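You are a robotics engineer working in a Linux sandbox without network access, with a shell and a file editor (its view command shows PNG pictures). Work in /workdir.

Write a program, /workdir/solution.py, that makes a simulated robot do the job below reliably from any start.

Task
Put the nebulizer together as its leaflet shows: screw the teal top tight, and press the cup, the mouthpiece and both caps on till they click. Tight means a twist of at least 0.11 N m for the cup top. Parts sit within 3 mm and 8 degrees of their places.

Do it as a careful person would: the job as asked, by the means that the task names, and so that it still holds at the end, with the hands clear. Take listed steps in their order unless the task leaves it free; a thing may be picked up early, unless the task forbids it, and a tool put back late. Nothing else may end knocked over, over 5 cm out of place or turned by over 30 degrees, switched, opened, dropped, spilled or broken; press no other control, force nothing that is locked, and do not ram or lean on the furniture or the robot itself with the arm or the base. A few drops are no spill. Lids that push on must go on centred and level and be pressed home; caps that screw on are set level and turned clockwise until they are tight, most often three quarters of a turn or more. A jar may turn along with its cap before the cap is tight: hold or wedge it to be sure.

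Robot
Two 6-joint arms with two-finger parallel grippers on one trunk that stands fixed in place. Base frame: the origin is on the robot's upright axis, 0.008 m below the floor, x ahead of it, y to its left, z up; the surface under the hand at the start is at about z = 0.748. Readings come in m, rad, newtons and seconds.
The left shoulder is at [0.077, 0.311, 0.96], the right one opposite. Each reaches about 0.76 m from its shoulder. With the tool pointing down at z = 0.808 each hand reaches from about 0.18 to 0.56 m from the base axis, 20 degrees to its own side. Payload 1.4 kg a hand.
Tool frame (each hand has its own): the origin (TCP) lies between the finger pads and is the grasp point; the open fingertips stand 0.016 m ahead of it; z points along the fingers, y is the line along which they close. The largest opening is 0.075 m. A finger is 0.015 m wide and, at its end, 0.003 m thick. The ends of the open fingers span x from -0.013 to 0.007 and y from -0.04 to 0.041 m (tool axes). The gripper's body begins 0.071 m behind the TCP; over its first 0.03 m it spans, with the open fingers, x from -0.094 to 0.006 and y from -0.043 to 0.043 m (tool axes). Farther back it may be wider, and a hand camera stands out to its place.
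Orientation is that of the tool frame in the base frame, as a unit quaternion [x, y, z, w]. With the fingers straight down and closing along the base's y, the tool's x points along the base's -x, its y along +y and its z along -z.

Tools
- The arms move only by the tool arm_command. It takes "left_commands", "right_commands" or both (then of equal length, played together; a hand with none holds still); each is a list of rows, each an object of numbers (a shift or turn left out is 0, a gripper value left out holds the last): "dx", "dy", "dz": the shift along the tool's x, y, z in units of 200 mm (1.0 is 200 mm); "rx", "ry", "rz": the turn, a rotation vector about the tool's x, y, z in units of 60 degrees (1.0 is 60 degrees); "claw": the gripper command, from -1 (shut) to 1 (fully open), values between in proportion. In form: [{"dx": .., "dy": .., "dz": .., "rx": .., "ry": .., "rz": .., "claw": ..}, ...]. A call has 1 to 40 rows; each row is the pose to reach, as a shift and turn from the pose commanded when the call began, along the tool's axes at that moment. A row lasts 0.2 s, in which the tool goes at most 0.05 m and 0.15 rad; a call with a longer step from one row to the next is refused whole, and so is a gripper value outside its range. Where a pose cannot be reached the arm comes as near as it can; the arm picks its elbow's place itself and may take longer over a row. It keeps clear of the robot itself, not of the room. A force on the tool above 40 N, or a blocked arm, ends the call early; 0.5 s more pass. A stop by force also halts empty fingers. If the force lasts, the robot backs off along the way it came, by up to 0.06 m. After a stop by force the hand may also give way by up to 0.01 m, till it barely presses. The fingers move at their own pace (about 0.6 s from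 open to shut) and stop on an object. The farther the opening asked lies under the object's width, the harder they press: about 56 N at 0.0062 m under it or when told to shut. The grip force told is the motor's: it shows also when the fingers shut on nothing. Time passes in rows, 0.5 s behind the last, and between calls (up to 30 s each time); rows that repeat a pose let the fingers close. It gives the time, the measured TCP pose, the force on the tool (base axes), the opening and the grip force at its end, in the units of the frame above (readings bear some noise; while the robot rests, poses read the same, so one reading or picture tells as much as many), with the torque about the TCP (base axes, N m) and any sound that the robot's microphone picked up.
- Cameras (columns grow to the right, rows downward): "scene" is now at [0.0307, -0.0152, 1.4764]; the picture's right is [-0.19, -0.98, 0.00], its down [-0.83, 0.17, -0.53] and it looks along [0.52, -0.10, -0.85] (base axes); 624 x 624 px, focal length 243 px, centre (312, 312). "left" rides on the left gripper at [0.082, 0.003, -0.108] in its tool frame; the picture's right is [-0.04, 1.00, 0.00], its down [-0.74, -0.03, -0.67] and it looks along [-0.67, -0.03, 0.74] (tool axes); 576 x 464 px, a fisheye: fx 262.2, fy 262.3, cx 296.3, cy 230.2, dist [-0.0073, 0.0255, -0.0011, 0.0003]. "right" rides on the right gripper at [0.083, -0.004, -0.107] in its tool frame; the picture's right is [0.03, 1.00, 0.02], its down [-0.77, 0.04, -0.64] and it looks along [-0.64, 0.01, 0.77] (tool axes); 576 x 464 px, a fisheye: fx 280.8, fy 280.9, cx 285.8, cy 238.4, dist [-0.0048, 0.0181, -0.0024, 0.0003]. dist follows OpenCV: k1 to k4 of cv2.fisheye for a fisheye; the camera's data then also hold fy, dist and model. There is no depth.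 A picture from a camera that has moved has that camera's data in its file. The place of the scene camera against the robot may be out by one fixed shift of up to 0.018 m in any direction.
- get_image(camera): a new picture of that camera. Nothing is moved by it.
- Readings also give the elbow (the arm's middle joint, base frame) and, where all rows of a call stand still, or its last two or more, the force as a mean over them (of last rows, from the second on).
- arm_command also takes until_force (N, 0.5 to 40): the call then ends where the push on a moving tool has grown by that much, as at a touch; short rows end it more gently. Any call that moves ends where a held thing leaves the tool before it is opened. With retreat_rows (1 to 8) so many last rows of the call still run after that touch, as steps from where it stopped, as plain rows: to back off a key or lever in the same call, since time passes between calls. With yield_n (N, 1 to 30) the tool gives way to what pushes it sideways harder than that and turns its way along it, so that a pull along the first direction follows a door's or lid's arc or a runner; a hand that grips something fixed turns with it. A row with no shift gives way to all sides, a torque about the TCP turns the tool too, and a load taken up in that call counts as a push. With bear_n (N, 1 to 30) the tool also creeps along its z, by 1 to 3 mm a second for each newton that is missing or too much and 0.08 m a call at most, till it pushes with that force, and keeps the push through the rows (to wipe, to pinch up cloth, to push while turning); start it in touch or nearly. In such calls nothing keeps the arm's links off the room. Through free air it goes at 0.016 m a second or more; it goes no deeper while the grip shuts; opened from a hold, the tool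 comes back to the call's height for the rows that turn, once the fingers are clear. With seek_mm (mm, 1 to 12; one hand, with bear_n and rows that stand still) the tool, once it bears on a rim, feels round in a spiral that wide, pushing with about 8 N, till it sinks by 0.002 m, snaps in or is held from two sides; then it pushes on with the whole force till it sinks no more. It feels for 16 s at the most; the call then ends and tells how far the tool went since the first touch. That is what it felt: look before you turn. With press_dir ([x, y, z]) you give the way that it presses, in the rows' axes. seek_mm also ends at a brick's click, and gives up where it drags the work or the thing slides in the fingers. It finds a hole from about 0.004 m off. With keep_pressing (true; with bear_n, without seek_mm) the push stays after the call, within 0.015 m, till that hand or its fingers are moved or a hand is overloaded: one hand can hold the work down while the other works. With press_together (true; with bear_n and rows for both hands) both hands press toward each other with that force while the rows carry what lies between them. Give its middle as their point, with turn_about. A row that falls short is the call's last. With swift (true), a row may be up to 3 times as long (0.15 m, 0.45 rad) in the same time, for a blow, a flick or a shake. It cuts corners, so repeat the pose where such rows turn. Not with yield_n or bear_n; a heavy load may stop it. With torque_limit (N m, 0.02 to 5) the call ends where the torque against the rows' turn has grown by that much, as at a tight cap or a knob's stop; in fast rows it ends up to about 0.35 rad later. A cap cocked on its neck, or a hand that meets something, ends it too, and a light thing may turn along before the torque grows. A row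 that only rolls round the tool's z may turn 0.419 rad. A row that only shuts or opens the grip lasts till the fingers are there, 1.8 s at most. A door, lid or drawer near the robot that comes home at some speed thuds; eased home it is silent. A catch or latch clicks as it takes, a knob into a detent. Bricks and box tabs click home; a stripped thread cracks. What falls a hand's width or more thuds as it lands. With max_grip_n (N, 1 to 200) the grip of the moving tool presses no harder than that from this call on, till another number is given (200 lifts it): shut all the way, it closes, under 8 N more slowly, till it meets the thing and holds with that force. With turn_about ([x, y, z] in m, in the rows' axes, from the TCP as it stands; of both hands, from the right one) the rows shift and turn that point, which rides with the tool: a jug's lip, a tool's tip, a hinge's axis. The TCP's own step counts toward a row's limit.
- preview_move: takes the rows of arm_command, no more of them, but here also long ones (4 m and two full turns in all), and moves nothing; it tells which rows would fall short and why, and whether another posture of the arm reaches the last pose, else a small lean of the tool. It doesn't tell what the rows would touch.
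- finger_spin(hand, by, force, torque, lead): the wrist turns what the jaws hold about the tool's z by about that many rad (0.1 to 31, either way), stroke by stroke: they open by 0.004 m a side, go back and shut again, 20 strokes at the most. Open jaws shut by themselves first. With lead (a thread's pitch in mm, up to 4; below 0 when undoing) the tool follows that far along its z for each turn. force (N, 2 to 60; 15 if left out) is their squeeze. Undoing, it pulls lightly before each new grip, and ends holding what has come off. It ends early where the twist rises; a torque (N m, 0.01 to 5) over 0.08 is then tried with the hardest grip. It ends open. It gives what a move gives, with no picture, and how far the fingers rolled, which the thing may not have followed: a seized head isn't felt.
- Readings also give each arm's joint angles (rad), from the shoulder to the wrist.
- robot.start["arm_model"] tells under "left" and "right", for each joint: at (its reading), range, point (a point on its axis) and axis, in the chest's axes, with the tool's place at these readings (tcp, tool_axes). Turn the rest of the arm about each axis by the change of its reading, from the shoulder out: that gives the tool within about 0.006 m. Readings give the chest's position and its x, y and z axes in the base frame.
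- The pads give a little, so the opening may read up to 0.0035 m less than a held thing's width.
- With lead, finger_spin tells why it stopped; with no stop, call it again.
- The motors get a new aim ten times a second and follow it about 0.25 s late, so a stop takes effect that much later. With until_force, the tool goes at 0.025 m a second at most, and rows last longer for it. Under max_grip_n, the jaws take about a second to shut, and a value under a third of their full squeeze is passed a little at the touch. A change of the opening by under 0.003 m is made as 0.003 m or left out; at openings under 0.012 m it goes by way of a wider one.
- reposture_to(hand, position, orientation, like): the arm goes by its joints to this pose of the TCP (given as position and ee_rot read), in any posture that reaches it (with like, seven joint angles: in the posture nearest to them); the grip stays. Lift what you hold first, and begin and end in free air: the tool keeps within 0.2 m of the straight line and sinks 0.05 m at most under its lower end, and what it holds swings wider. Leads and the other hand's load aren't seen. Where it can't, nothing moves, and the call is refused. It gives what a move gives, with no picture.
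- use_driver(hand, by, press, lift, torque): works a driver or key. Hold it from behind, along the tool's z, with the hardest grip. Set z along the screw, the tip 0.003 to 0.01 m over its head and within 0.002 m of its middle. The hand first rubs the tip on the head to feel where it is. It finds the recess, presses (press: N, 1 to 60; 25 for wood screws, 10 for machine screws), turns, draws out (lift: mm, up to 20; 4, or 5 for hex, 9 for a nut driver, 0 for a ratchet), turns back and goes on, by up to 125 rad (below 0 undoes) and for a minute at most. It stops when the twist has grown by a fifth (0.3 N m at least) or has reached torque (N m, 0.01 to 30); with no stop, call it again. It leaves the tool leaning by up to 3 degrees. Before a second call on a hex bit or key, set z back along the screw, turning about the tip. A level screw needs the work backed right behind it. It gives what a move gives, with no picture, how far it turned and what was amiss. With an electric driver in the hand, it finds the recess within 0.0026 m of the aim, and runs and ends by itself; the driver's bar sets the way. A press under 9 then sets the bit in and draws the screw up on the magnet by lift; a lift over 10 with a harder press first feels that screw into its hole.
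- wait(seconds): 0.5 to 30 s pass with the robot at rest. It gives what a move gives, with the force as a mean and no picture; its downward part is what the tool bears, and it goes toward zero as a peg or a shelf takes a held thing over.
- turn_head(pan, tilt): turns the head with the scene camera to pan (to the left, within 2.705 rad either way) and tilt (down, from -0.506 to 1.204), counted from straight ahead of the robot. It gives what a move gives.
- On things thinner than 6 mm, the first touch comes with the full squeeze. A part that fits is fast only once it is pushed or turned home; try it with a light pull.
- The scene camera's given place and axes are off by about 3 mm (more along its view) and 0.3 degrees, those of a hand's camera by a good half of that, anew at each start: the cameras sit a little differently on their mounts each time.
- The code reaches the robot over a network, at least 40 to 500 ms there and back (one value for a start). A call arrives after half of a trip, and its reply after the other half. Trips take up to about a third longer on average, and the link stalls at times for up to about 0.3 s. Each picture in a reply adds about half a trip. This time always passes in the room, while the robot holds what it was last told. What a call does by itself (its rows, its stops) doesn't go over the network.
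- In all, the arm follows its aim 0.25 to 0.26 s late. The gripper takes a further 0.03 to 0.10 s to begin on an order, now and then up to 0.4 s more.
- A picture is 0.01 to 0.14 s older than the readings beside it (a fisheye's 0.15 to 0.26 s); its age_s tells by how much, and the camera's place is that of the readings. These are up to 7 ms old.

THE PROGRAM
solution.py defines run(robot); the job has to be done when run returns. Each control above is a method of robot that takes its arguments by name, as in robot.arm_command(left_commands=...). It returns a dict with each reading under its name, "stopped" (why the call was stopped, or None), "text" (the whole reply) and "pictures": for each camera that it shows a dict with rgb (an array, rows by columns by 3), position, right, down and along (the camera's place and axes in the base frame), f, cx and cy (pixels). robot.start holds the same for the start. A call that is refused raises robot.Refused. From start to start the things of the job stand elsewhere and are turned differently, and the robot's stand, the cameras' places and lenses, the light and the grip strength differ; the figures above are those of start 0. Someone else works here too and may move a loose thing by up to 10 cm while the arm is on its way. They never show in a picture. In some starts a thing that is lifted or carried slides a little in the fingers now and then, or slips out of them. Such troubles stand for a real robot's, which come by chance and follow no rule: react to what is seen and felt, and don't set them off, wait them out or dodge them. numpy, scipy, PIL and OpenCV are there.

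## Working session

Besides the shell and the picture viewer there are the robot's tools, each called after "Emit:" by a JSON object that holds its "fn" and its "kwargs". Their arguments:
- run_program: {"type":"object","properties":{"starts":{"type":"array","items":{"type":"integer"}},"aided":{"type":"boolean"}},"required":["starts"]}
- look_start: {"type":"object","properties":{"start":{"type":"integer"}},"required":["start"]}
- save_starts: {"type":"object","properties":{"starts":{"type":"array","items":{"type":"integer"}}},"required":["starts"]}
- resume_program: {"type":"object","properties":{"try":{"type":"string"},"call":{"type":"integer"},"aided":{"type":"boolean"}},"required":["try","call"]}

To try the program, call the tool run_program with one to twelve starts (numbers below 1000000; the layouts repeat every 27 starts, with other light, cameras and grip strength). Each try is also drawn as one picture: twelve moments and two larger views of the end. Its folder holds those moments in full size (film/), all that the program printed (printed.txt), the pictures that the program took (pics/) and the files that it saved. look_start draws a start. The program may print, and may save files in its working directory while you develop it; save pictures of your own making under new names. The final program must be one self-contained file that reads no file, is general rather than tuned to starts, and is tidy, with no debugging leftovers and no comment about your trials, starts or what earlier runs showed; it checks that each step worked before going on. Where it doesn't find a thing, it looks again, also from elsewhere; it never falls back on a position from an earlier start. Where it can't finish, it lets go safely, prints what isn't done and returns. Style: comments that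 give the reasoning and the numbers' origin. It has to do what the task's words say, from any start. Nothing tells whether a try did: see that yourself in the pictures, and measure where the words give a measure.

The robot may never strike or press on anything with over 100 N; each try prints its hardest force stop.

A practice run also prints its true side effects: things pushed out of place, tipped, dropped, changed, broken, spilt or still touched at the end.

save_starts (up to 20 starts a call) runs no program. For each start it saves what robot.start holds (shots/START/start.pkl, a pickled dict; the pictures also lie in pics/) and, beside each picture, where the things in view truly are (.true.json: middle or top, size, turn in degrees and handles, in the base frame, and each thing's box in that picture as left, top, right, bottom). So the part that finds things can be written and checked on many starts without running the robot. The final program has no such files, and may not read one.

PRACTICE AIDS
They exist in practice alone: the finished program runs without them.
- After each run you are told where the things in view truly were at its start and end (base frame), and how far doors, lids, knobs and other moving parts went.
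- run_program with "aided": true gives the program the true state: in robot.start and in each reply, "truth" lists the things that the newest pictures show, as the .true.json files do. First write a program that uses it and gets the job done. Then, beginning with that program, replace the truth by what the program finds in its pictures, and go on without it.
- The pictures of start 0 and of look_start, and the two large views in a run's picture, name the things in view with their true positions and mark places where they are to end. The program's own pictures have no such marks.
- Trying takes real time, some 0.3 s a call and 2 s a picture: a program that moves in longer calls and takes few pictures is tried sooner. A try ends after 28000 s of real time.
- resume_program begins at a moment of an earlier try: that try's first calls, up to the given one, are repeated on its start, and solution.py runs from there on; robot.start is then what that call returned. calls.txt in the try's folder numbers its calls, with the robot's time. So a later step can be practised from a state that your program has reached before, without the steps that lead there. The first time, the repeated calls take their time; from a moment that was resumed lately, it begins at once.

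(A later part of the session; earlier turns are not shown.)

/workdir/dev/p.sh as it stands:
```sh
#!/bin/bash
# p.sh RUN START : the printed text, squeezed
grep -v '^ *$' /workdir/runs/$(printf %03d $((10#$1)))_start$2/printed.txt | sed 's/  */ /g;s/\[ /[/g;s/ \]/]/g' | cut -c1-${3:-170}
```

```bash
cd /workdir; cat src/i_hands.py src/j_fit.py
```

```text
# ------------------------------------------------------- taking and leaving parts

IN_HAND = np.array([2, 0.4, 2, 1, 2.5, 5])      # the pads leave a part free to slide and pitch, and to roll
AT_REST = np.array([1.5, 1.5, 0.5, 1, 1, 3])
MOUNTED = np.array([0.5, 0.5, 1.5, 1, 1, 3])


class Handler(Planner):
    """Takes parts, measures them and lets them down."""

    def measure(self, arm, part, watched=False, carried=False):
        """Fit the hand and a part to a new picture, and to one of the other hand
        if that is watching. Returns the evidence for the part."""
        views = [self.picture(each) for each in (arm, self.other(arm))[:1 + watched]]
        local, at_home = part.link.local, watched or self.mounted(part.name)
        spun = [1] * 5 + [bool(KINDS[part.name].spout)]
        if part is arm.held:
            pivot = Link(local @ arm.hold.pinch, views[0].tool, IN_HAND * spun)
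        else:
            pivot = Link(shift(*carry(local, part.solid.middle)), part.link.parent, MOUNTED * spun if at_home else AT_REST)
        twin = Thing(part.name, part.solid, Link(inv(pivot.local) @ local, pivot))
        if part is arm.held and part.name == "air filter":
            twin.solid = squashed_filter(self.scale, arm.hold.pinch, arm.opening / arm.hold.width + 0.03)
        others = self.all_but(part.name) + [twin]
        marks = [thing for thing in self.all_but(part.name, *TRAYS)
                 if (self.mounted(thing.name) if at_home else norm(thing.middle - twin.middle) < 0.3)]
        for view in views:
            view.tool.give = 2 * view.tool.give
            standing = marks + [twin] * (part is not arm.held)
            snap(view.tool, [view], standing, others, 16)
            refine([view.tool], [view], standing, others)
        line = Outline(views[-1], self.compressor, others)
        # From down among the parts it shows at a grazing angle, with weaker edges.
        shown, backed = (0.3, 0.4) if at_home else (0.6, 0.3)
        if line.share > shown and line.support() < backed:
            raise Trouble("the compressor is no longer where it was")
        if watched:
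            views[1].blockers[1][0].link = views[0].tool
        follow(pivot, views, twin, others, 16)
        if carried and min(self.evidence(twin, [view]) for view in views) < FOUND:
            self.follow_slide(twin, views, others)
        refine([view.tool for view in views] + [pivot] + [thing.link for thing in marks if thing.link.give.any()],
               views, marks + [twin], others)
        part.link.settle()
        part.link.prior = pivot.local @ twin.link.local
        for view in views:
            view.arm.trim = view.tool.pose @ inv(view.arm.true(view.read))
        dbg('ms', np.array([self.evidence(twin, [v]) for v in views] + [line.share, line.support()]), *[(v.tool.moved[:3] * 3).round(1) for v in views], (pivot.moved * pivot.give / np.repeat([MM, DEG], 3)).round(1), own(twin, self), tru(part.name, self))
        draw(views, [twin] + marks, others, twin)
        return self.evidence(twin, views)

    def follow_slide(self, twin, views, others):
        """Search three times as wide for a part that may have slid in the fingers.
        So wide a search finds something anyhow: it counts only if it is clearly better."""
        pivot = twin.link.parent
        give, near, evidence = pivot.give, pivot.local, self.evidence(twin, views)
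        pivot.give = give * [3, 1, 3, 1, 3, 3]
        follow(pivot, views, twin, others, 40)
        pivot.settle()
        pivot.give = give
        dbg('slide', evidence, self.evidence(twin, views), twist(inv(near) @ pivot.local) / np.repeat([MM, DEG], 3))
        if self.evidence(twin, views) < evidence + 0.05:
            pivot.prior = near

    def exposure(self, arm, part):
        """The share of a part's outline that other things leave open to a hand's camera."""
        arm.lens.link, arm.lens.blockers = Link(arm.pose @ arm.mount), []
        return Outline(arm.lens, part, self.all_but()).share

    def confirm(self, arm, part):
        """Measure a part that is about to be gripped."""
        if self.measure(arm, part) < GONE:
            raise Missing(f"the {part.name} is no longer where it was")

    def track(self, arm):
        """Measure the held part with both cameras."""
        if self.measure(arm, arm.held, watched=True, carried=True) < GONE:
            raise Trouble(f"the {arm.held.name} is not to be made out in the fingers")

    def shut_on(self, hold, part, newtons):
        arm = hold.arm
        arm.hold = hold
        try:
            arm.grip(newtons)
        except Stopped:
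            # The robot may take a part that yields to the first finger for a lost one.
            arm.grip(newtons)
        dbg('grip', arm.opening * 1e3, hold.width * 1e3, LOG.log[-1][2][arm.side + '_gripper_force'])
        # The foam filter gives a quarter of its width.
        if not 0.55 * hold.width < arm.opening < hold.width + 2.5 * MM:
            raise Missing(f"the fingers missed the {part.name}")

    def take_hold(self, hold, part, newtons):
        """Come down on a part from above, looking at it on the way, and grip it."""
        arm = hold.arm
        above = carry(part.pose, part.solid.skin)[:, 2].max() + 0.03 - (part.pose @ hold.grasp)[2, 3]
        self.grasps_tried.append(part.pose @ hold.grasp)
        self.park(self.other(arm))
        self.travel(arm, shift(z=above) @ part.pose @ hold.grasp, hold.width + hold.spread)
        self.confirm(arm, part)
        from_above = self.exposure(arm, part)
        for share in (0.6, 0.3, 0):
            arm.settle(shift(z=share * above) @ part.pose @ hold.grasp, (1.2 + share) * MM, (1.2 + 10 * share) * MM)
        dbg('exposure', from_above, self.exposure(arm, part))
        # From so low down, a neighbour may hide the part.
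        if self.exposure(arm, part) > 0.75 * from_above:
            self.confirm(arm, part)
            arm.settle(part.pose @ hold.grasp, 1.2 * MM, 1.2 * MM)
        self.shut_on(hold, part, newtons)

    def pick(self, hold, part):
        arm = hold.arm
        self.take_hold(hold, part, KINDS[part.name].squeeze)
        # The pads have brought the part's axis into their middle plane.
        pinch = inv(arm.pose) @ part.pose @ hold.pinch
        pinch = shift(pinch[0, 3], 0, pinch[2, 3]) @ ry(np.arctan2(pinch[0, 2], pinch[2, 2]))
        part.link = Link(pinch @ inv(hold.pinch))
        arm.held = self.things.pop(part.name)
        self.withdraw(arm)

    def lower(self, arm, goal, entry, enough):
        """Let the held part down toward a goal, past a rim at entry above it.
        Where it stays higher than enough, rub it about with a push of a few
        newtons until it drops in."""
        stalled, rubs = 0.0, 0
        for _ in range(50):
            miss = arm.miss(goal)
            height = -miss[2]
            # Friction alone can hold the arm through 15 mm of command, but then next to no force shows.
            stuck = stalled > max(6, 20 - 3 * arm.force[2]) * MM
            if height < 1.5 * MM or (stuck and (height < enough or rubs == 3)):
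                break
            if stuck:
                rubs, step = rubs + 1, 0.0
                turns = np.linspace(0, 6 * np.pi, 30)
                circles = (1.5 + rubs) * MM * np.sin(turns / 6)[:, None] * np.c_[np.cos(turns), np.sin(turns)]
                arm.play([arm.sidestep(miss[:2] + circle) for circle in circles])
            else:
                near_rim = abs(height - entry - 1.5 * MM) < 2.5 * MM
                step = 0.0 if near_rim and norm(miss[:2]) > 1.0 * MM else 2 * MM if height > entry - 3 * MM else min(4 * MM, height)
                arm.play([shift(z=-step) @ arm.sidestep(0.7 * miss[:2] * (norm(miss[:2]) > 0.4 * MM))])
            stalled = max(0.0, stalled + step - 1.3 * (height + arm.miss(goal)[2]))
        dbg('lowered', _, 'rubs', rubs, 'stalled', stalled * 1e3, arm.miss(goal) * 1e3, tru(arm.held.name, self))

    def let_go(self, arm):
        arm.held = arm.hold = None
        # Take off about half of the push, or the hand would jump as the fingers open.
        if arm.force[2] > 3:
            arm.play([shift(z=min(arm.force[2], 10) * MM) @ arm.sent], pace=0.05)
        arm.open(arm.opening + RELEASE + 4 * MM)
        self.withdraw(arm)

    def set_down(self, arm, poses):
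        """Put the held part on the table, in the first of these poses that the hand reaches."""
        part = arm.held
        for pose in poses:
            spin = self.best_spin(arm, pose)
            if spin is not None:
                self.park(self.other(arm))
                self.travel(arm, shift(z=0.03) @ pose @ spin @ inv(part.pose))
                # Aim 5 mm too low, so that it is the table that ends the move.
                self.lower(arm, shift(z=-5 * MM) @ pose @ spin @ inv(part.pose), -0.01, 0.05)
                part.link, part.evidence = Link(arm.pose @ part.pose), 0.0
                self.things[part.name] = part
                return self.let_go(arm)
        raise Trouble(f"the {part.name} cannot be put down")


# ---------------------------------------------------------------- fitting parts

LEAD = 3 * MM       # of the cup's thread, which takes two turns and a half
TIGHT_SEAT = 110.6  # the height in mm of the cup top's foot when it is tight
TWIST = 0.14        # N m beyond the joints' friction: a quarter over the 0.11 that is asked
# Grip times width. The pads slip at about 0.6 of it, 0.33 N m, which spares the thread.
SCREW_GRIP = 0.55


class Fitter(Handler):
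    """Puts the parts in their places and makes them fast."""

    def offset(self, part, pose):
        """How far a part at this pose is from home: sideways, upward, and turned."""
        at = inv(self.home(part.name)) @ pose
        turn = norm(twist(at)[3:]) if KINDS[part.name].spout else angle_between(at[:3, 2], UP)
        return norm(carry(at, UP * part.solid.middle[2])[:2]), at[2, 3], turn

    def mount(self, part, pose):
        """Count a part as sitting on the compressor from now on."""
        part.link = Link(inv(self.compressor.pose) @ pose, self.compressor.link, MOUNTED)
        self.things[part.name] = part

    def post_watcher(self, arm, tool, point, distance):
        """Have the other hand look at a point across this hand's own line of sight."""
        watcher = self.other(arm)
        facing, sight = self.facing(watcher, point), bearing(point[:2] - (tool @ arm.mount)[:2, 3])
        swing = min((wrap(sight + side * 80 * DEG - facing) for side in (1, -1)), key=abs)
        points = point + box((-0.025, 0.025), (-0.025, 0.025), (-0.03, 0, 0.02))
        before = self.compressor.pose
        self.travel(watcher, self.viewpoint(watcher, points, facing + swing, 20 * DEG, distance, [tool]), WIDEST)
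        if self.look(watcher).registered is False or norm((self.compressor.pose - before)[:2, 3]) > 0.01:
            raise Trouble("the compressor is no longer where it was")

    def insert(self, arm, spin, attempt):
        """Carry the held part over its place, line it up and let it down. The fingers stay on it."""
        part, kind = arm.held, KINDS[arm.held.name]
        entry = kind.entry * self.scale * MM

        def tool_at(height):
            return shift(z=height) @ self.home(part.name) @ spin @ inv(part.pose)

        self.park(self.other(arm))
        self.travel(arm, tool_at(entry + HOVER))
        # A new attempt is watched from a new place, in case the view was at fault.
        self.post_watcher(arm, tool_at(entry), self.home(part.name)[:3, 3] + entry * UP, 0.22 + 0.03 * attempt)
        for height, across in ((0.012, 1.5), (0.005, 0.8)):
            self.track(arm)
            arm.settle(tool_at(entry + height), across * MM, 2.5 * MM)
        self.track(arm)
        enough = min(kind.bind * self.scale + 3, (kind.bind + kind.entry) * self.scale / 2) * MM
        self.listen()
        self.lower(arm, tool_at(0), entry, enough)
        above = 0.0
        if not self.clicked:
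            # Little of the part shows now. It is the height that tells that it has gone in.
            self.measure(arm, part, watched=True)
            aside, above, turn = self.offset(part, arm.pose @ part.pose @ inv(spin))
            if aside > 5 * MM or above > enough + 1 * MM or turn > 10 * DEG:
                raise Trouble(f"the {part.name} has not gone into its place")
        self.mount(part, shift(z=max(above, 0)) @ self.home(part.name) @ spin)
        arm.held = None

    def press(self, arm, part):
        """Push harder and harder until it clicks. A fit takes up to 25 N, and
        the joints' friction swallows about a sixth of the push."""
        rest = arm.sent
        # Near 30 N the soft arm lags so far that the robot calls it blocked, and relaxes it.
        with suppress(Stopped):
            for _ in range(7):
                if not self.clicked:
                    arm.play([arm.pushing(5, carry(inv(arm.pose), part.pose[:3, 3]))] * 2, pace=0.25)
                    dbg('p', _ * 5 + 5, (arm.read - rest)[:3, 3] * 1e3, arm.force)
            arm.play([rest], pace=0.5)
        if self.clicked:
            part.link.prior[2, 3] = KINDS[part.name].seat * self.scale * MM

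    def swing_range(self, hold, top):
        """How far the hand can swing about the cup's axis, clockwise and the other way."""
        cloud = self.obstacles(*(name for name, kind in KINDS.items() if kind.socket == CUP_SOCKET))

        def free(angle):
            pose = top.pose @ rz(angle) @ hold.grasp
            return hold.arm.ease(pose) > 0.2 and self.clearance(hold.arm.shape(hold.width + SPREAD), pose, cloud) > 0.012

        return [max(itertools.takewhile(free, way * np.arange(0, 76, 5) * DEG), key=abs, default=0.0) for way in (-1, 1)]

    def swing_of(self, hold, top):
        return bearing((inv(top.pose) @ hold.arm.pose @ inv(hold.grasp))[:2, 0])

    def stroke(self, hold, top, end):
        """Turn the gripped top until the hand is swung to end or the twist stops it.
        Returns the angle turned, and whether it was stopped."""
        arm, start, stopped = hold.arm, self.swing_of(hold, top), False
        angles = np.linspace(0, end - start, 2 + int(abs(end - start) / (4 * DEG)))[1:]
        # 4 mm too low bears on the thread with about 2 N.
        arc = [shift(z=-4 * MM) @ arm.reading_for(about(top.pose[:3, 3], rz(angle)) @ arm.pose) for angle in angles]
        try:
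            arm.play(arc + arc[-1:], torque_limit=TWIST)
        except Stopped as why:
            stopped = "torque" in str(why)
            if not stopped:
                raise
        angle = self.swing_of(hold, top) - start
        top.link.prior = shift(z=LEAD * angle / (2 * np.pi)) @ top.link.prior
        dbg('stroke', start / DEG, angle / DEG, stopped, 'T', arm.torque, 'F', arm.force, 'w', arm.opening * 1e3)
        return angle, stopped

    def regrip(self, hold, top, swing):
        """Open, swing the hand back about the top, measure both and grip again."""
        arm = hold.arm
        arm.open(hold.width + SPREAD)
        dbg('opened', twist(inv(arm.sent) @ arm.read) * np.repeat([1e3, 1 / DEG], 3))
        arc = [arm.reading_for(shift(z=3 * MM) @ top.pose @ rz(angle) @ hold.grasp)
               for angle in np.linspace(self.swing_of(hold, top), swing, 25)]
        arm.play(arc + arc[-1:])
        dbg('swung', twist(inv(arm.sent) @ arm.read) * np.repeat([1e3, 1 / DEG], 3))
        self.confirm(arm, top)
        arm.settle(top.pose @ rz(swing) @ hold.grasp, 1.5 * MM, 1.5 * MM)
        self.shut_on(hold, top, SCREW_GRIP / hold.width)

    def screw(self, arm, top):
        """Turn the top clockwise, stroke by stroke, until the twist stops two
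        strokes in a row. The hand cannot reach it straight from above, so it
        swings about the cup's axis instead of its own."""
        hold, total, stops = arm.hold, 0.0, 0
        self.park(self.other(arm))
        last, first = self.swing_range(hold, top)
        self.shut_on(hold, top, SCREW_GRIP / hold.width)
        for _ in range(40):
            angle, stopped = self.stroke(hold, top, last)
            total, stops = total - angle, stops + 1 if stopped else 0
            if (stops > 1 and -angle < 30 * DEG) or total > 9 * np.pi:
                break
            self.regrip(hold, top, first)
        if stops and top.link.local[2, 3] < (TIGHT_SEAT * self.scale + 2.5) * MM:
            return
        # Stiff too high up, it is cocked on its thread: take it off for a new start.
        total = 2 * np.pi * ((KINDS[top.name].seat * self.scale * MM - top.link.local[2, 3]) / LEAD + 0.4)
        for _ in range(int(total / max(first - last, 0.5)) + 1):
            self.regrip(hold, top, last)
            self.stroke(hold, top, first)
        top.fix()
        raise Trouble(f"the {top.name} has not run down its thread")
```

```bash
cd /workdir; cat dev/lp.py; cat dev/rp.py; dev/p.sh 24 177 150 | awk '/\[877\]/{f=1} f' | head -60
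```

```text
# lp.py cols scale crop run:start:call ... -> /tmp/a.png
import sys,pickle,cv2,numpy as np,os
if os.path.exists('/tmp/a.png'): os.remove('/tmp/a.png')
cols,sc,crop=int(sys.argv[1]),float(sys.argv[2]),sys.argv[3];ims=[];key=None
for a in sys.argv[4:]:
    r,s,c=a.split(':')
    if key!=(r,s): key=(r,s);log=pickle.load(open('/workdir/runs/%03d_start%s/log.pkl'%(int(r),s),'rb'))
    for c in c.split(','):
        (n,p),=log[int(c)][2]['pictures'].items();im=p['rgb'][...,::-1]
        if crop!='-': l,t,rr,b=map(int,crop.split(','));im=im[t:b,l:rr]
        if n!='scene': im=im[::-1,::-1]
        im=cv2.resize(im,None,fx=sc,fy=sc,interpolation=cv2.INTER_CUBIC);cv2.putText(im,f'{s}:{c} {n}',(3,14),0,.5,(0,255,255),1);ims.append(im)
h=max(i.shape[0] for i in ims);w=max(i.shape[1] for i in ims);out=np.zeros((h*-(-len(ims)//cols),w*cols,3),np.uint8)
for k,i in enumerate(ims): out[k//cols*h:k//cols*h+i.shape[0],k%cols*w:k%cols*w+i.shape[1]]=i
cv2.imwrite('/tmp/a.png',out)
# offline replay of a run with its own source: rp.py RUN [source]; leaves the frames of the last exception in FR
import sys,pickle,traceback,os,io,contextlib
class End(BaseException): pass
class Replay:
    class Refused(Exception): pass
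    def __init__(s,run,upto=None): s.log=pickle.load(open(f'/workdir/runs/{run}/log.pkl','rb'));s.start=s.log[0][2];s.i=0;s.upto=upto or len(s.log)-1
    def __getattr__(s,n):
        def f(**k):
            s.i+=1
            if s.i>s.upto: raise End()
            m,kk,r=s.log[s.i]
            if m!=n: print('DIVERGED',s.i,m,n,file=sys.stderr);raise End()
            if 'refused' in r: raise s.Refused(r['refused'])
            return r
        return f
def replay(run,src=None,upto=None):
    import types
    M=types.ModuleType('sol');sys.modules['sol']=M;G=M.__dict__
    src=src or f'/workdir/runs/{run}/solution.py'
    exec(compile(open(src).read(),src,'exec'),G)
    G['np'].set_printoptions(precision=2,suppress=True,linewidth=200)
    G['LOG']=G['_Log'](Replay(run,upto));G['_draw']=G['draw'];G['draw']=lambda *a,**k:None;FR={}
    try:
        with contextlib.redirect_stdout(io.StringIO()): G['_run'](G['LOG'])
    except BaseException as e:
        print('ended at',G['LOG'].r.i,repr(e));tb=e.__traceback__
        while tb: FR[tb.tb_frame.f_code.co_name]=dict(tb.tb_frame.f_locals);tb=tb.tb_next
    return G,FR
def current():
    import types,glob
    M=types.ModuleType('sol');sys.modules['sol']=M;G=M.__dict__
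    for f in sorted(glob.glob('/workdir/src/[a-z]_*.py'))+['/workdir/dev/tail.py']: exec(compile(open(f).read(),f,'exec'),G)
    G['np'].set_printoptions(precision=2,suppress=True,linewidth=200);G['dbg']=lambda *a:print(*a);G['tru']=lambda *a:''
    return G
def state(run,upto):
    """(G of the current source, FR) at a call of a run; cached"""
    f=f'/tmp/st_{run}_{upto}.pkl'
    if not os.path.exists(f):
        G,FR=replay(run,upto=upto)
        class P(pickle.Pickler):
            def persistent_id(s,o):
                import types
                return 'x' if isinstance(o,(G['_Log'],Replay,types.GeneratorType,types.MethodType,BaseException)) or (isinstance(o,types.FunctionType) and '<' in o.__qualname__) else None
        FR.pop('replay');FR.pop('f',None);FR['truth']=G['LOG'].truth;P(open(f,'wb')).dump(FR)
    G=current()
    class U(pickle.Unpickler):
        def persistent_load(s,p): return None
    return G,U(open(f,'rb')).load()
[877] DROPPED mouthpiece 0.0
mouthpiece: the mouthpiece has slipped out of the fingers
[878] TROUBLE _pick_drop
[898] find valve cap 0.26 [552.86 -144.36 760.53] 1.0
mouthpiece: the mouthpiece is not to be found
[969] TROUBLE find
[981] find valve cap 0.27 [552.62 -144.3 760.47] 1.0
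mouthpiece: the mouthpiece is not to be found
[1052] TROUBLE find
[1064] find valve cap 0.29 [553.14 -143.62 760.12] 1.0
mouthpiece: the mouthpiece is not to be found
[1135] TROUBLE find
[1147] find valve cap 0.26 [553.03 -143.83 759.78] 1.0
mouthpiece: the mouthpiece is not to be found
[1218] TROUBLE find
[1230] find valve cap 0.29 [553.03 -143.65 759.92] 1.0
mouthpiece: the mouthpiece is not to be found
[1301] TROUBLE find
[1313] find valve cap 0.25 [552.53 -144.32 760.62] 1.0
mouthpiece: the mouthpiece is not to be found
[1384] TROUBLE find
[1396] find valve cap 0.29 [553.13 -143.44 759.69] 1.0
mouthpiece: the mouthpiece is not to be found
[1467] TROUBLE find
[1479] find valve cap 0.28 [552.81 -143.6 760.32] 1.0
mouthpiece: the mouthpiece is not to be found
[1550] TROUBLE find
Stopped: the mouthpiece could not be fitted
Not done: mouthpiece, valve cap
END calls 1552 pics 465 cpu 1281
```

```bash
cd /workdir; cat src/f_moves.py
```

```text
# ------------------------------------------------------------- getting about

ROOM = 0.018        # kept around a travelling hand, which trails its command by up to 10 mm
LIMB = 0.08         # the robot refuses to bring its wrists' axes closer than twice this


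class Mover(Bench):
    """Moves the hands among the things, and to where their cameras see."""

    def obstacles(self, *but):
        return np.vstack([carry(thing.pose, thing.solid.skin) for thing in self.all_but(*but)])

    @staticmethod
    def clearance(hand, pose, cloud, held=None, most=ROOM):
        """The room around a hand and what it holds, counted up to most."""
        gap = most
        for solid, place in [(hand, pose)] + ([(held.solid, pose @ held.pose)] if held else []):
            x, _, z = carry(place, solid.corners).T
            # The shelf that carries the arms ends at x = 0.16, its top at z = 0.9.
            gap = min(solid.gap(carry(inv(place), cloud), gap), z.min() - TABLE, np.maximum(x - 0.16, z - 0.9).min())
        return gap

    @staticmethod
    def elbow_room(one, other):
        """The room that the forearms and wrists of two sweeps leave each other."""
        (hand, limb), (other_hand, other_limb) = one, other
        return min(cdist(limb, other_limb).min() - LIMB, cdist(limb, other_hand).min(), cdist(hand, other_limb).min()) - LIMB

    def route(self, arm, goal, opening):
        """The lowest way to a pose that keeps its room: up, across and down.
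        Where the other arm blocks all of those, it swerves to its own side."""
        other, start, hand = self.other(arm), arm.pose, arm.shape(opening, arm.opening)
        neighbour = other.sweep([other.pose], other.opening)
        cloud = np.vstack([self.obstacles(), neighbour[0]])

        def room(pose):
            return min(self.elbow_room(arm.sweep([pose], opening), neighbour), self.clearance(hand, pose, cloud, arm.held))

        def climb(end, top, swerve):
            moves = [shift(z=rise) for rise in np.arange(top - end[2, 3], 0.01, -0.025)[::-1]]
            moves += [shift(0, -arm.mirror * swerve, max(top - end[2, 3], 0))] * (swerve > 0)
            poses = [end] + [arm.within_reach(move @ end) for move in moves]
            return [arm.joints(pose) for pose in poses if pose is not None]

        ends = [(end[:3, 3], room(end)) for end in (start, goal)]
        best = (np.inf, None)
        for swerve, top in itertools.product((0, 0.06, 0.14), min(start[2, 3], goal[2, 3]) + np.arange(0, 0.33, 0.025)):
            joints = climb(start, top, swerve) + climb(goal, top, swerve)[::-1]
            way = [arm.pose_of(q) for a, b in zip(joints, joints[1:])
                   for q in np.linspace(a, b, 2 + int(abs((b - a) * [1, 1, 0.7, 0.6, 0.6, 0.4]).max() / 0.025))[1:]]
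            # Near its ends a way cannot have more room than they do.
            lack = max(min(ROOM, *(gap - 2 * MM + 0.25 * norm(pose[:2, 3] - at[:2]) for at, gap in ends)) - room(pose)
                       for pose in way)
            best = min(best, (lack, way), key=lambda pair: pair[0])
            if lack < 0.5 * MM:
                break
        if best[0] > 10 * MM:
            raise Trouble(f"the {arm.side} hand has no free way")
        return best[1][::-2][::-1]

    def travel(self, arm, goal, opening=None):
        if norm((goal - arm.pose)[:2, 3]) > 0.03:
            arm.trim = np.eye(4)
        way = [arm.reading_for(pose) for pose in self.route(arm, goal, opening or arm.opening)]
        # The fingers move from half way on, where nothing can be between them.
        half = len(way) // 2 if opening and abs(opening - arm.opening) > 3 * MM else 0
        arm.play(way[:half])
        arm.play(way[half:] + way[-1:], opening)

    def is_clear(self, arm):
        """Whether a hand has nothing close about it or between its fingers."""
        return self.clearance(arm.shape(0, arm.opening), arm.pose, self.obstacles(), arm.held) > 0.012

    def withdraw(self, arm):
        """Draw a hand out from among things: upward, backward or between, whichever has most room."""
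        cloud, here = self.obstacles(), arm.pose

        def room(way):
            poses = [shift(*length * MM * way) @ here for length in (8, 15, 25, 37, 50)]
            gaps = [self.clearance(arm.shape(arm.opening), pose, cloud, arm.held) for pose in poses]
            return min(gaps) + 0.1 * np.mean(gaps) - (arm.ease(poses[-1]) < 0.05)

        way = max((unit(up * UP - (1 - up) * here[:3, 2]) for up in ((1,) if arm.held else (1, 0.5, 0))), key=room)
        # The joints come unstuck one by one, which sends the hand up to 10 mm
        # astray. So it goes in growing steps, and each one takes that back.
        for step in np.array([4, 5, 6, 8, 10, 12, 15, 20, 20, 20]) * MM:
            miss = arm.miss(here)
            gone = -miss @ way
            if (gone > 0.025 and self.is_clear(arm)) or arm.ease(shift(*step * way) @ arm.pose) < 0:
                return
            astray = 0.7 * (miss + gone * way)
            arm.play([shift(*step * way + astray * UP) @ arm.sidestep(astray[:2])], pace=0.25)

    def viewpoint(self, arm, points, heading, slope, distance, way=()):
        """A tool pose from which the camera sees the points, as nearly as can be
        along this heading, down this slope and from this far, and that leaves
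        the other hand its way."""
        other, lens, middle = self.other(arm), arm.lens, points.mean(0)
        way = [other.pose, *way]
        neighbour = other.sweep(way, WIDEST)
        cloud = np.vstack([self.obstacles(), thinned(neighbour[0], 0.01)])
        options = sorted(itertools.product(range(-120, 121, 15), (0, -10, 10, 20, -20), (1, 1.15, 1.3, 1.5, 1.8),
                                           (27, 18, 35), (0, -15, 15, -30, 30)), key=self.detour)
        best = (np.inf, None)
        for option in options:
            if self.detour(option) > best[0]:
                break
            swing, steeper, farther, below, aside = option
            along = attitude(heading + swing * DEG, np.pi / 2 - slope - steeper * DEG)
            # The camera looks 42 degrees higher than the fingers point.
            pose = rz(aside * DEG) @ along @ ry((42 - below) * DEG)
            pose[:3, 3] = middle - distance * farther * along[:3, 2] - pose[:3, :3] @ arm.mount[:3, 3]
            if arm.ease(pose) < 0.15:
                continue
            lens.link = Link(pose @ arm.mount)
            lens.blockers = [(Thing(arm.side, arm.shape(WIDEST, camera=False), Link(pose)), 3 * MM),
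                             (Thing(other.side, other.shape(other.opening), Link(way[-1])), 0)]
            cost = self.detour(option) + 6 * (1 - lens.shows(points).mean())
            if (cost < best[0] and self.clearance(arm.shape(WIDEST), pose, cloud, most=0.04) > 0.035
                    and self.elbow_room(arm.sweep([pose], WIDEST), neighbour) > 0.03):
                best = (cost, pose)
        if best[1] is None:
            raise Trouble(f"the {arm.side} camera cannot get a view")
        return best[1]

    @staticmethod
    def detour(option):
        swing, steeper, farther, below, aside = option
        return abs(swing) / 40 + abs(steeper) / 30 + 2 * (farther - 1) + abs(below - 27) / 60 + abs(aside) / 100

    def look(self, arm):
        view = self.picture(arm)
        view.registered = self.register(view)
        return view

    def look_at(self, arm, points, heading, slope, distance):
        self.travel(arm, self.viewpoint(arm, points, heading, slope, distance), WIDEST)
        return self.look(arm)

    def facing(self, arm, point):
        return bearing(point[:2] - arm.base[:2, 3])

    def parking(self, arm):
        return shift(0.26, -0.42 * arm.mirror, 0.98) @ attitude(0, 0)

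    def park(self, arm):
        if norm((arm.pose - self.parking(arm))[:3, 3]) > 0.05:
            self.travel(arm, self.parking(arm))

    def park_both(self):
        """Either hand may have to go first to free the other's way."""
        with suppress(Trouble):
            self.park(self.arms[0])
        for arm in reversed(self.arms):
            self.park(arm)

    def calibrate(self, arm, postures=4):
        """Look at the compressor in differing postures; True if most of the looks found it."""
        views = []
        for swing, slope, distance in ((0, 40, 0.33), (-35, 35, 0.26), (35, 45, 0.26), (0, 25, 0.33))[:postures]:
            points = carry(self.compressor.pose, self.compressor.solid.skin[::40])
            views.append(self.look_at(arm, points, self.facing(arm, points.mean(0)) + swing * DEG, slope * DEG, distance))
        return 2 * sum(view.registered is True for view in views) > postures

    def overview(self, arm, centre, radius, swings):
        """Views of a patch of the table from several sides."""
        self.park(self.other(arm))
        points = at_height(grid(centre, radius, radius / 3).reshape(-1, 2), TABLE + 0.02)
        return [self.look_at(arm, points, self.facing(arm, centre) + swing * DEG, 55 * DEG, 0.17 + 1.2 * radius)
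                for swing in swings]
```

```bash
cd /workdir; for s in "177 877 900" "158 488 520" "165 394 420" "168 149 175" "180 472 500"; do set -- $s; echo $1: $(grep get_image runs/024_start$1/calls.txt | awk -v a=$2 -v b=$3 '{n=$1+0; if(n>=a&&n<=b) printf "%s ", n}'); done; head -3 runs/024_start177/calls.txt
```

```text
177: 888 892 894 896 898 900
158: 500 502 504 506 508 511
165: 406 408 410 412 414 416 418 420
168: 161 163 165 167 169 172
180: 484 488 490 492 494 497 500
1 1.1 s reposture_to
2 1.2 s get_image
3 2.3 s reposture_to
```

```bash
cd /workdir; python dev/lp.py 3 1.1 - 24:177:894,898 24:158:504,508 24:165:412,416 24:168:165,169 24:180:494
```

```text
(no output)
```

View /tmp/a.png

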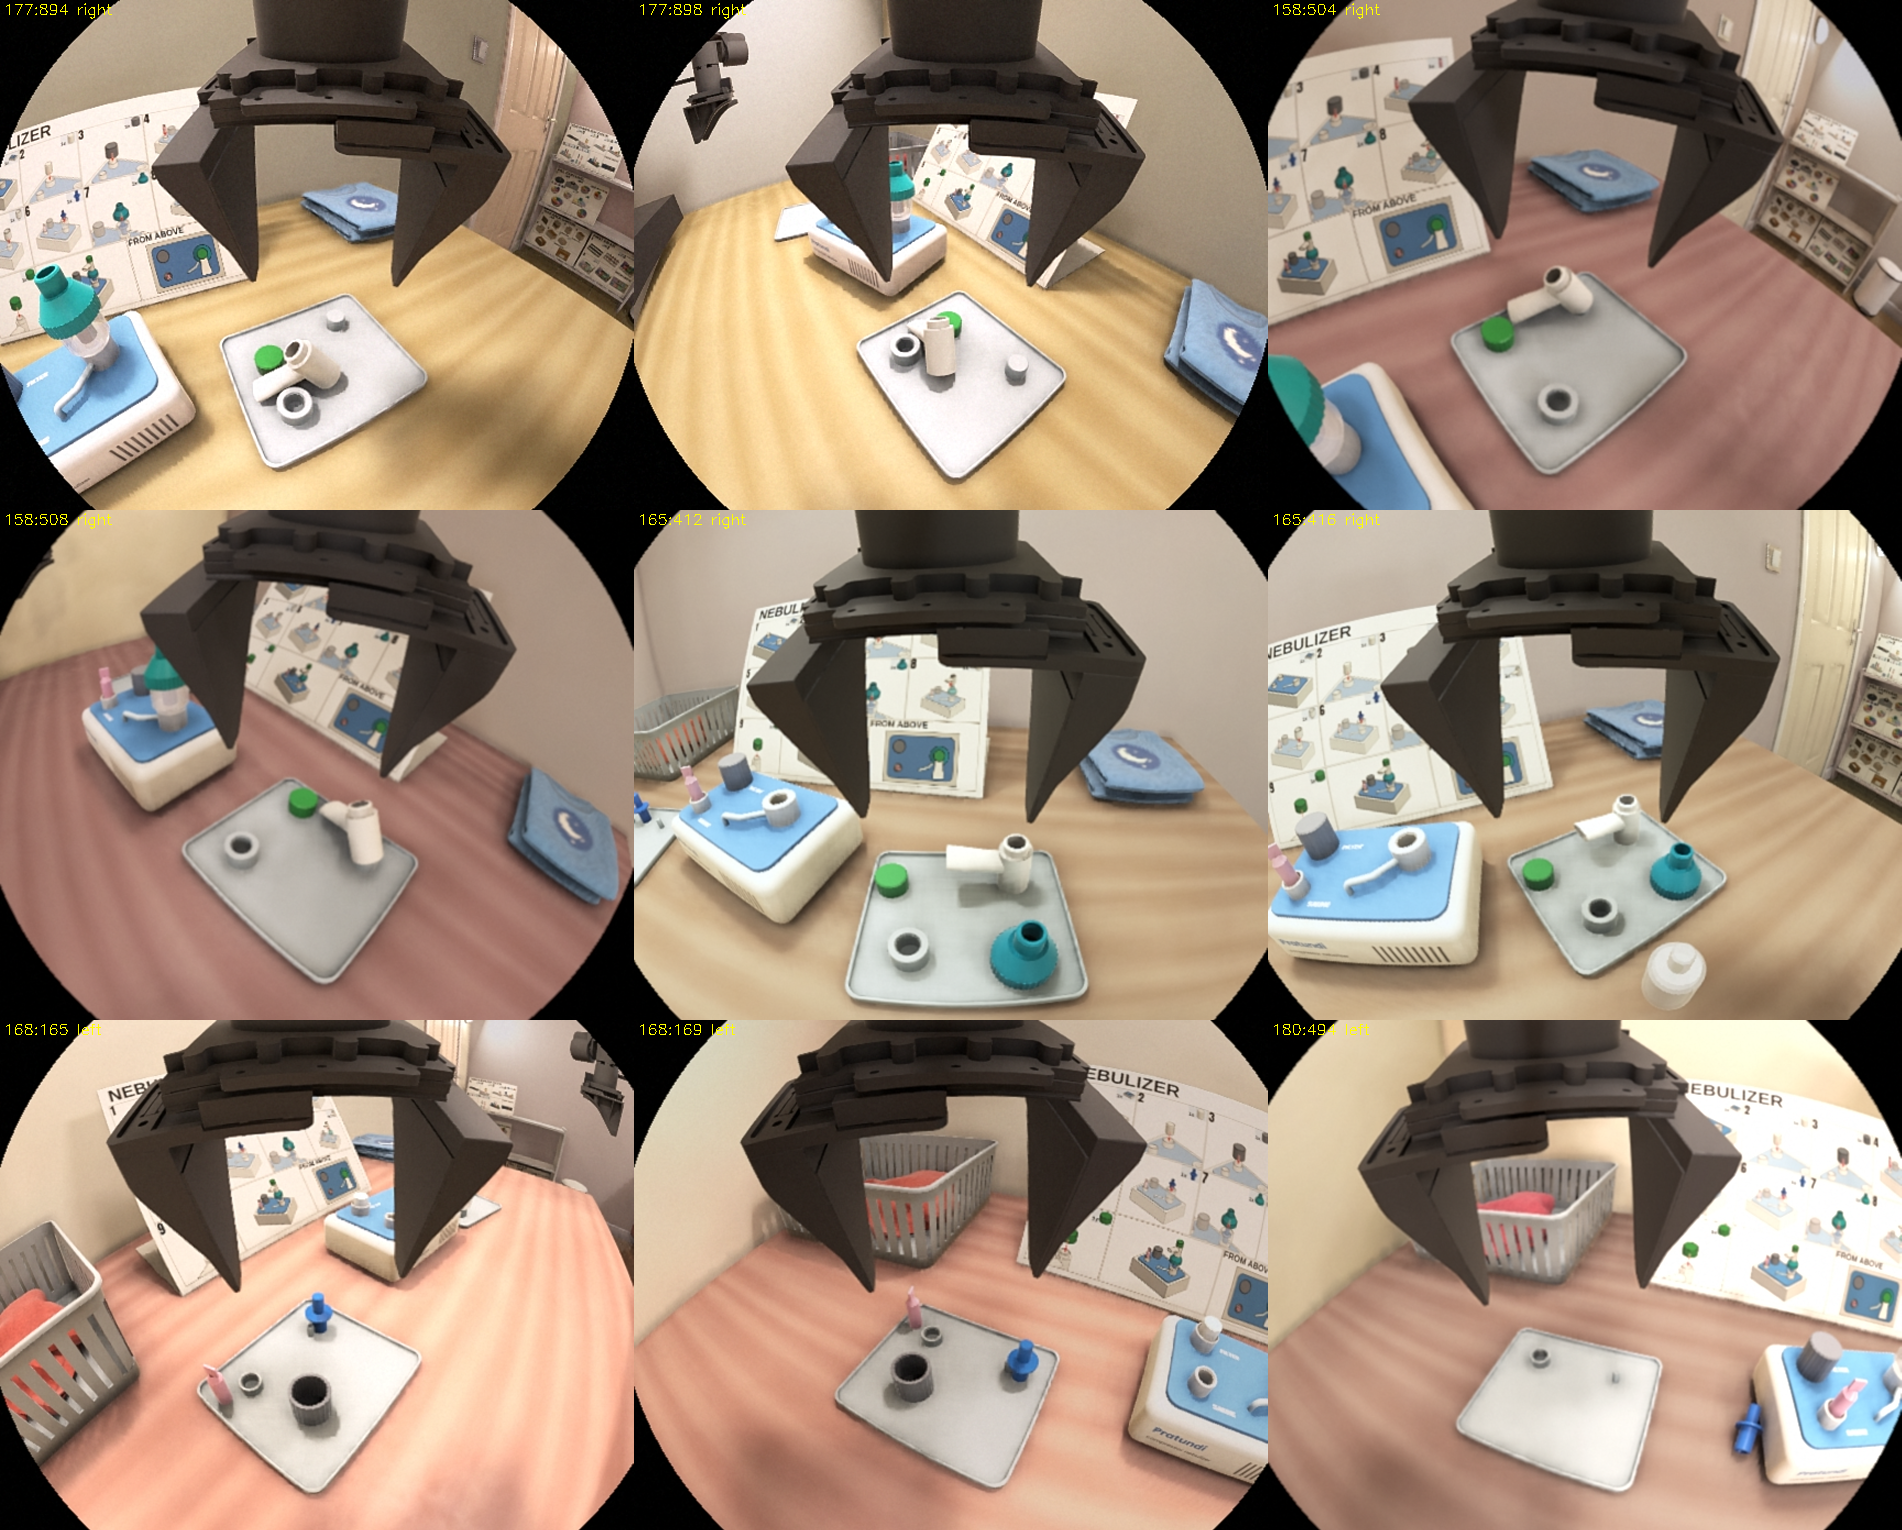

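```bash
cd /workdir; cat src/c_vision.py
```

```text
# ------------------------------------------------------------------ pictures

def sample(image, pixels):
    """Bilinear samples of an image; zero outside of it."""
    count = pixels.size // 2
    rows = np.zeros((count // 256 + 1, 256, 2), np.float32)
    rows.reshape(-1, 2)[:count] = pixels.reshape(-1, 2)
    values = cv2.remap(image, rows, None, cv2.INTER_LINEAR).reshape(rows.size // 2, -1)
    return values[:count].reshape(pixels.shape[:-1] + image.shape[2:])


class Thing:
    """A solid at a place."""

    def __init__(self, name, solid, link):
        self.name, self.solid, self.link = name, solid, link
        self.evidence = 0.0     # how well the pictures that found it showed it

    @property
    def pose(self):
        return self.link.pose

    @property
    def middle(self):
        return carry(self.pose, self.solid.middle)

    def hinge(self, give):
        """Let fits move it about its middle, with this give in the room's axes."""
        pivot = Link(shift(*self.middle), give=give)
        self.link = Link(inv(pivot.pose) @ self.pose, pivot)
        return pivot

    def fix(self):
        self.link = Link(self.pose)


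class View:
    """A picture with its lens and the link of its camera."""

    def __init__(self, picture):
        self.rgb = picture["rgb"]
        self.lab = cv2.GaussianBlur(cv2.cvtColor(self.rgb.astype(np.float32) / 255, cv2.COLOR_RGB2Lab), (0, 0), 0.6)
        axes = Rotation.from_matrix(np.array([picture[k] for k in ("right", "down", "along")]).T)
        self.told = frame(axes.as_matrix(), picture["position"])
        self.link = Link(self.told)
        self.focal = np.array([picture["f"], picture.get("fy", picture["f"])])
        self.centre = np.array([picture["cx"], picture["cy"]])
        self.dist = picture["dist"] if picture.get("model") == "fisheye" else None
        self.smooth = cv2.GaussianBlur(self.rgb.astype(np.float32), (0, 0), 1.0)
        self.grey = np.log([200.0] * 3)
        self.blockers = []
        self.free = np.zeros(self.rgb.shape[:2], np.float32)
        self.free[4:-4, 4:-4] = 1
        if self.dist is not None:
            rows, columns = np.indices(self.free.shape)
            # The fisheye's image circle ends at least 1.1 focal lengths out.
            self.free *= np.hypot(columns - self.centre[0], rows - self.centre[1]) < 1.07 * self.focal[0]

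    def project(self, points):
        local = carry(inv(self.link.pose), points)
        if self.dist is None:
            return local[..., :2] / np.maximum(local[..., 2:], MM) * self.focal + self.centre
        aside = np.hypot(local[..., 0], local[..., 1]) + 1e-12
        # Past 90 degrees the lens's polynomial could fold points back into the picture.
        angle = np.minimum(np.arctan2(aside, local[..., 2]), np.pi / 2)
        bent = angle * np.polyval(np.r_[self.dist[::-1], 1], angle * angle)
        return local[..., :2] * (bent / aside)[..., None] * self.focal + self.centre

    def shows(self, points, others=()):
        """Which points are in the picture and behind neither a hand nor one of the others."""
        seen = sample(self.free, self.project(points)) > 0.99
        eye = self.link.pose[:3, 3]
        sight = unit(points - eye)
        for other, swell in [(other, 0.3 * MM) for other in others if other.name not in TRAYS] + self.blockers:
            back = inv(other.pose)
            to_middle = other.middle - eye
            near = seen & (to_middle @ to_middle - (sight @ to_middle) ** 2 < (other.solid.radius + swell) ** 2)
            if near.any():
                seen[near] = ~other.solid.hides(carry(back, points[near]), carry(back, eye), swell)
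        return seen

    def tints(self, pixels):
        """Log red/green, blue/green and brightness, against this camera's grey."""
        red, green, blue = np.moveaxis(np.log(sample(self.smooth, pixels) + 10) - self.grey, -1, 0)
        return np.stack([red - green, blue - green, (red + green + blue) / 3], -1)


class Outline:
    """What a view should show of a thing's edges, and what it does show there."""

    STEP = 0.25     # px between samples across an edge
    HALF = 3.0      # the Lab contrast that counts as half an edge: a few times the grain

    def __init__(self, view, thing, others=()):
        self.view, self.thing = view, thing
        pose, eye = thing.pose, view.link.pose[:3, 3]
        index, rim = thing.solid.outline(carry(inv(pose), eye))
        points = carry(pose, thing.solid.points[index])
        seen = view.shows(points, [other for other in others if other.name != thing.name])
        sight = unit(points - eye)
        along = thing.solid.along[index] @ pose[:3, :3].T
        pixel = norm(points - eye, axis=1, keepdims=True) / view.focal[0]
        across = np.cross(sight, along) / pixel
        # Samples under 3 px apart tell less than one measurement each.
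        weight = np.minimum(norm(across, axis=1) / 3, 1) * np.where(rim, 1, 0.4)
        outward = (thing.solid.face_a + thing.solid.face_b)[index] @ pose[:3, :3].T
        across = unit(across) * np.where((across * outward).sum(1, keepdims=True) < 0, -1, 1)
        self.share = weight[seen].sum() / (weight.sum() + 1e-9)
        self.index, self.rim, self.weight, self.points = index[seen], rim[seen], weight[seen], points[seen]
        self.slope = (across / pixel)[seen]
        self.pixels = view.project(self.points)
        self.across = view.project((points + across * pixel)[seen]) - self.pixels
        self.along = unit(view.project((points + along / 10)[seen]) - self.pixels)

    def colours(self, offsets):
        """Lab colours at these distances (px) outside of each sample."""
        line = self.pixels[:, None] + self.across[:, None] * np.asarray(offsets)[:, None]
        return sum(sample(self.view.lab, line + k * self.along[:, None]) for k in (-1.2, 0, 1.2)) / 3

    def edges(self, reach, half=HALF):
        """Offsets up to reach px, and for each sample the strength (0 to 1)
        of the edge that peaks at each offset."""
        count = int(reach / self.STEP)
        offsets = np.arange(-count - 4, count + 5) * self.STEP
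        colours = self.colours(offsets)
        contrast = norm(colours[:, 6:] - colours[:, :-6], axis=2)
        contrast = cv2.GaussianBlur(contrast, (7, 1), 1.5, borderType=cv2.BORDER_REPLICATE)
        inner = contrast[:, 1:-1]
        peak = (inner >= contrast[:, :-2]) & (inner > contrast[:, 2:])
        # Sharpening leaves a weak echo beside a strong edge.
        peak &= inner > 0.4 * cv2.dilate(contrast, np.ones((1, 21)))[:, 1:-1]
        return offsets[4:-4], peak * inner ** 2 / (inner ** 2 + half ** 2) * (0.7 + 0.3 * inner / (inner + 15))

    def nearest(self, reach):
        """The offset and the strength of the likeliest edge at each sample."""
        offsets, strength = self.edges(reach)
        strength = strength * np.exp(-(offsets / reach) ** 2 * 2)
        return offsets[strength.argmax(1)], strength.max(1)

    def support(self):
        """How well edges back the outline: about 0.1 on a bare top, 0.6 on the thing."""
        return float(self.nearest(2.0)[1] @ self.weight / self.weight.sum()) if self.weight.sum() > 2 else 0.0

    def salience(self):
        """By how much the outline has more edges than lines 4 and 7 px beside it.
        Print and clutter have edges everywhere, and score about nothing."""
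        offsets, strength = self.edges(9, self.HALF / 2)
        on, *beside = (self.weight @ (strength * np.exp(-(offsets - at) ** 2 / 2)).max(1) for at in (0, -7, -4, 4, 7))
        return (on - np.mean(beside)) / (self.weight.sum() + 2)

    def jacobian(self, links):
        """The px that each sample moves across its edge per unit of each link's give."""
        blocks = []
        for link in links:
            sign = self.thing.link.hangs_on(link) - self.view.link.hangs_on(link)
            pose = link.pose
            lever = np.cross(self.points - pose[:3, 3], self.slope)
            blocks.append(sign * np.c_[self.slope @ pose[:3, :3], lever @ pose[:3, :3]] * link.give)
        return np.hstack(blocks)


def outlines(views, things, others):
    found = (Outline(view, thing, others) for view in views for thing in things)
    return [outline for outline in found if len(outline.points) > 2]


def snap(link, views, things, others, reach=12):
    """Move a link to where the things' outlines meet the most edges. Trying
    many moves at once avoids being caught by the nearest wrong edge."""
    lines = outlines(views, things, others)
    if not lines:
        return
    jacobian = np.vstack([line.jacobian([link]) for line in lines]) / Outline.STEP
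    strength = np.vstack([line.edges(reach)[1] * line.weight[:, None] for line in lines]).astype(np.float32)
    strength = np.pad(strength, ((0, 0), (12, 12)))
    rows, last = np.arange(len(strength)), strength.shape[1] - 1
    draws = np.random.default_rng(0)
    moves = np.zeros((1, 6))
    for spread, blur in ((1.3, 1.5), (0.4, 1.0), (0.15, 0.7), (0.06, 0.7)):
        bell = np.exp(-0.5 * (np.arange(-11, 12) * Outline.STEP / blur) ** 2)
        field = np.max([np.roll(strength, k - 11, 1) * b for k, b in enumerate(bell)], 0)
        moves = np.r_[moves, np.resize(moves, (1000, 6)) + spread * draws.normal(size=(1000, 6)) * (link.give > 0)]
        columns = np.clip(moves @ jacobian.T + last / 2 + 0.5, 0, last).astype(int)
        score = field[rows, columns].sum(1) - 0.5 * ((moves + link.moved) ** 2).sum(1)
        moves = moves[np.argsort(-score)[:12]]
    link.moved = link.moved + moves[0]


def refine(links, views, things, others, reaches=(3.0, 2.0, 1.5)):
    """Least squares of the links on the nearest edges. Returns what the edges
    alone tell about the links, as an information matrix in units of give."""
    size = 6 * len(links)
    for reach in reaches:
        information, pull = np.zeros((size, size)), -np.concatenate([link.moved for link in links])
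        for line in outlines(views, things, others):
            offset, strength = line.nearest(reach)
            jacobian = line.jacobian(links)
            weighted = jacobian.T * (line.weight * strength)
            information += weighted @ jacobian
            pull += weighted @ offset
        step = np.linalg.solve(information + np.eye(size), pull)
        for link, part in zip(links, step.reshape(-1, 6)):
            link.moved = link.moved + part
    return information


def follow(link, views, thing, others, reach=12):
    """Snap and refine a thing's link. An outline changes its form as the thing
    turns, so where it is free to turn the fit starts from several turns."""
    fits = []
    for start in [np.zeros(6)] + [2 * sign * np.eye(6)[k] for k in range(3, 6) for sign in (1, -1) if link.give[k] > 3.5 * DEG]:
        link.moved = start
        snap(link, views, [thing], others, reach)
        refine([link], views, [thing], others)
        support = sum(line.support() for line in outlines(views, [thing], others)) / len(views)
        fits.append((support - 0.003 * link.moved @ link.moved, link.moved))
    link.moved = max(fits, key=lambda fit: fit[0])[1]


def grid(centre, span, step):
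    """A square of places: rows run along x, columns along y."""
    line = np.arange(-int(span / step), int(span / step) + 1) * step
    return np.stack(np.meshgrid(centre[0] + line, centre[1] + line, indexing="ij"), -1)


def at_height(places, height):
    return np.concatenate([places, np.full(places.shape[:-1] + (1,), height)], -1)


class EdgeMap:
    """A view laid onto a level plane, as the strength of edges in 12 directions.
    There, every edge of a solid moves in proportion to the solid."""

    HIDDEN = 0.2    # what an unseen edge counts: more than clutter, less than a match

    def __init__(self, view, centre, span, level, step, others):
        self.eye, self.level, self.step = view.link.pose[:3, 3], level, step
        points = at_height(grid(centre, span, step), level)
        self.corner, self.size = points[0, 0, :2], len(points)
        coarse = points[::4, ::4]
        seen = view.shows(coarse.reshape(-1, 3), others).reshape(coarse.shape[:2]).astype(np.float32)
        seen = cv2.resize(seen, points.shape[:2]) > 0.99
        image = cv2.GaussianBlur(sample(view.lab, view.project(points)), (0, 0), 1.0)
        dx, dy = (cv2.Sobel(image, -1, *way, scale=1 / 8) for way in ((0, 1), (1, 0)))
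        xx, xy, yy = (cv2.GaussianBlur((a * b).sum(2), (0, 0), 0.8) for a, b in ((dx, dx), (dx, dy), (dy, dy)))
        double = np.arange(12, dtype=np.float32)[:, None, None] * np.float32(np.pi / 6)
        agreement = ((yy - xx) * np.cos(double) - 2 * xy * np.sin(double)) / (xx + yy + 1.0)
        self.field = np.where(seen, np.maximum(agreement, -0.3), np.float32(self.HIDDEN)).ravel()

    def score(self, solid, rest, places):
        """How well the solid's outline meets edges at each of some close places."""
        middle = np.r_[places.mean(0), 0]
        index, rim = solid.outline(carry(inv(rest), self.eye - middle))
        rays = carry(rest, solid.points[index]) + middle - self.eye
        along = solid.along[index] @ rest[:3, :3].T
        length = np.cumsum(norm(np.cross(unit(rays), along), axis=1) * np.where(rim, 1, 0.4))
        chosen = np.searchsorted(length, (np.arange(48) + 0.5) / 48 * length[-1])
        rays, along = rays[chosen], along[chosen]
        along = along - rays * along[:, 2:] / rays[:, 2:]
        cell = np.round(bearing(along.T) * 12 / np.pi).astype(int) % 12
        spread = (self.level - self.eye[2]) / rays[:, 2] / self.step
        for axis in (0, 1):
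            at = ((places[:, axis, None] - middle[axis] + rays[:, axis]) * spread
                  + (self.eye[axis] - self.corner[axis]) / self.step + 0.5)
            cell = cell * self.size + np.clip(at, 0, self.size - 1).astype(int)
        return self.field[cell].mean(1)


def likeness(tints, colour):
    """0 to 1. Shade and glare change brightness and saturation much, hue little."""
    hue = np.array(colour[:2])
    miss = tints[..., :2] - hue
    paler = miss @ unit(hue)
    strong = norm(hue)
    return np.exp(-0.5 * ((paler / (0.07 + 0.35 * strong)) ** 2
                          + np.maximum((miss ** 2).sum(-1) - paler ** 2, 0) / (0.07 + 0.12 * strong) ** 2
                          + ((tints[..., 2] - colour[2]) / 0.35) ** 2))


def search(solid, colour, rests, views, centre, span, step, others, keep=6):
    """The likeliest poses of a solid: one of the rests, shifted to near the centre."""
    level = np.mean([carry(rest, solid.middle)[2] for rest in rests])
    places = grid(centre, span, step).reshape(-1, 2)
    points = at_height(places, level)
    if colour:
        seen = np.array([view.shows(points, others) for view in views])
        alike = np.array([likeness(view.tints(view.project(points)), colour) > 0.03 for view in views])
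        places = places[2 * (seen & alike).sum(0) >= np.maximum(seen.sum(0), 1)]
    if not len(places):
        return []
    low, high = places.min(0), places.max(0)
    maps = [EdgeMap(view, (low + high) / 2, (high - low).max() / 2 + solid.radius + 0.06, level, step / 2, others)
            for view in views]
    tile = np.unique((places - low) // (30 * step), axis=0, return_inverse=True)[1].ravel()
    found = []
    for close in (places[tile == k] for k in range(tile.max() + 1)):
        for rest in rests:
            score = sum(edges.score(solid, rest, close) for edges in maps)
            for _ in range(2):
                best = close[score.argmax()]
                found.append((score.max(), shift(*best) @ rest))
                score[norm(close - best, axis=1) < 6 * step] = -9
    poses = []
    for _, pose in sorted(found, key=lambda pair: -pair[0]):
        if all(norm(carry(pose - other, solid.skin[::20]), axis=1).max() > 5 * step for other in poses):
            poses.append(pose)
            if len(poses) == keep:
                break
    return poses
```

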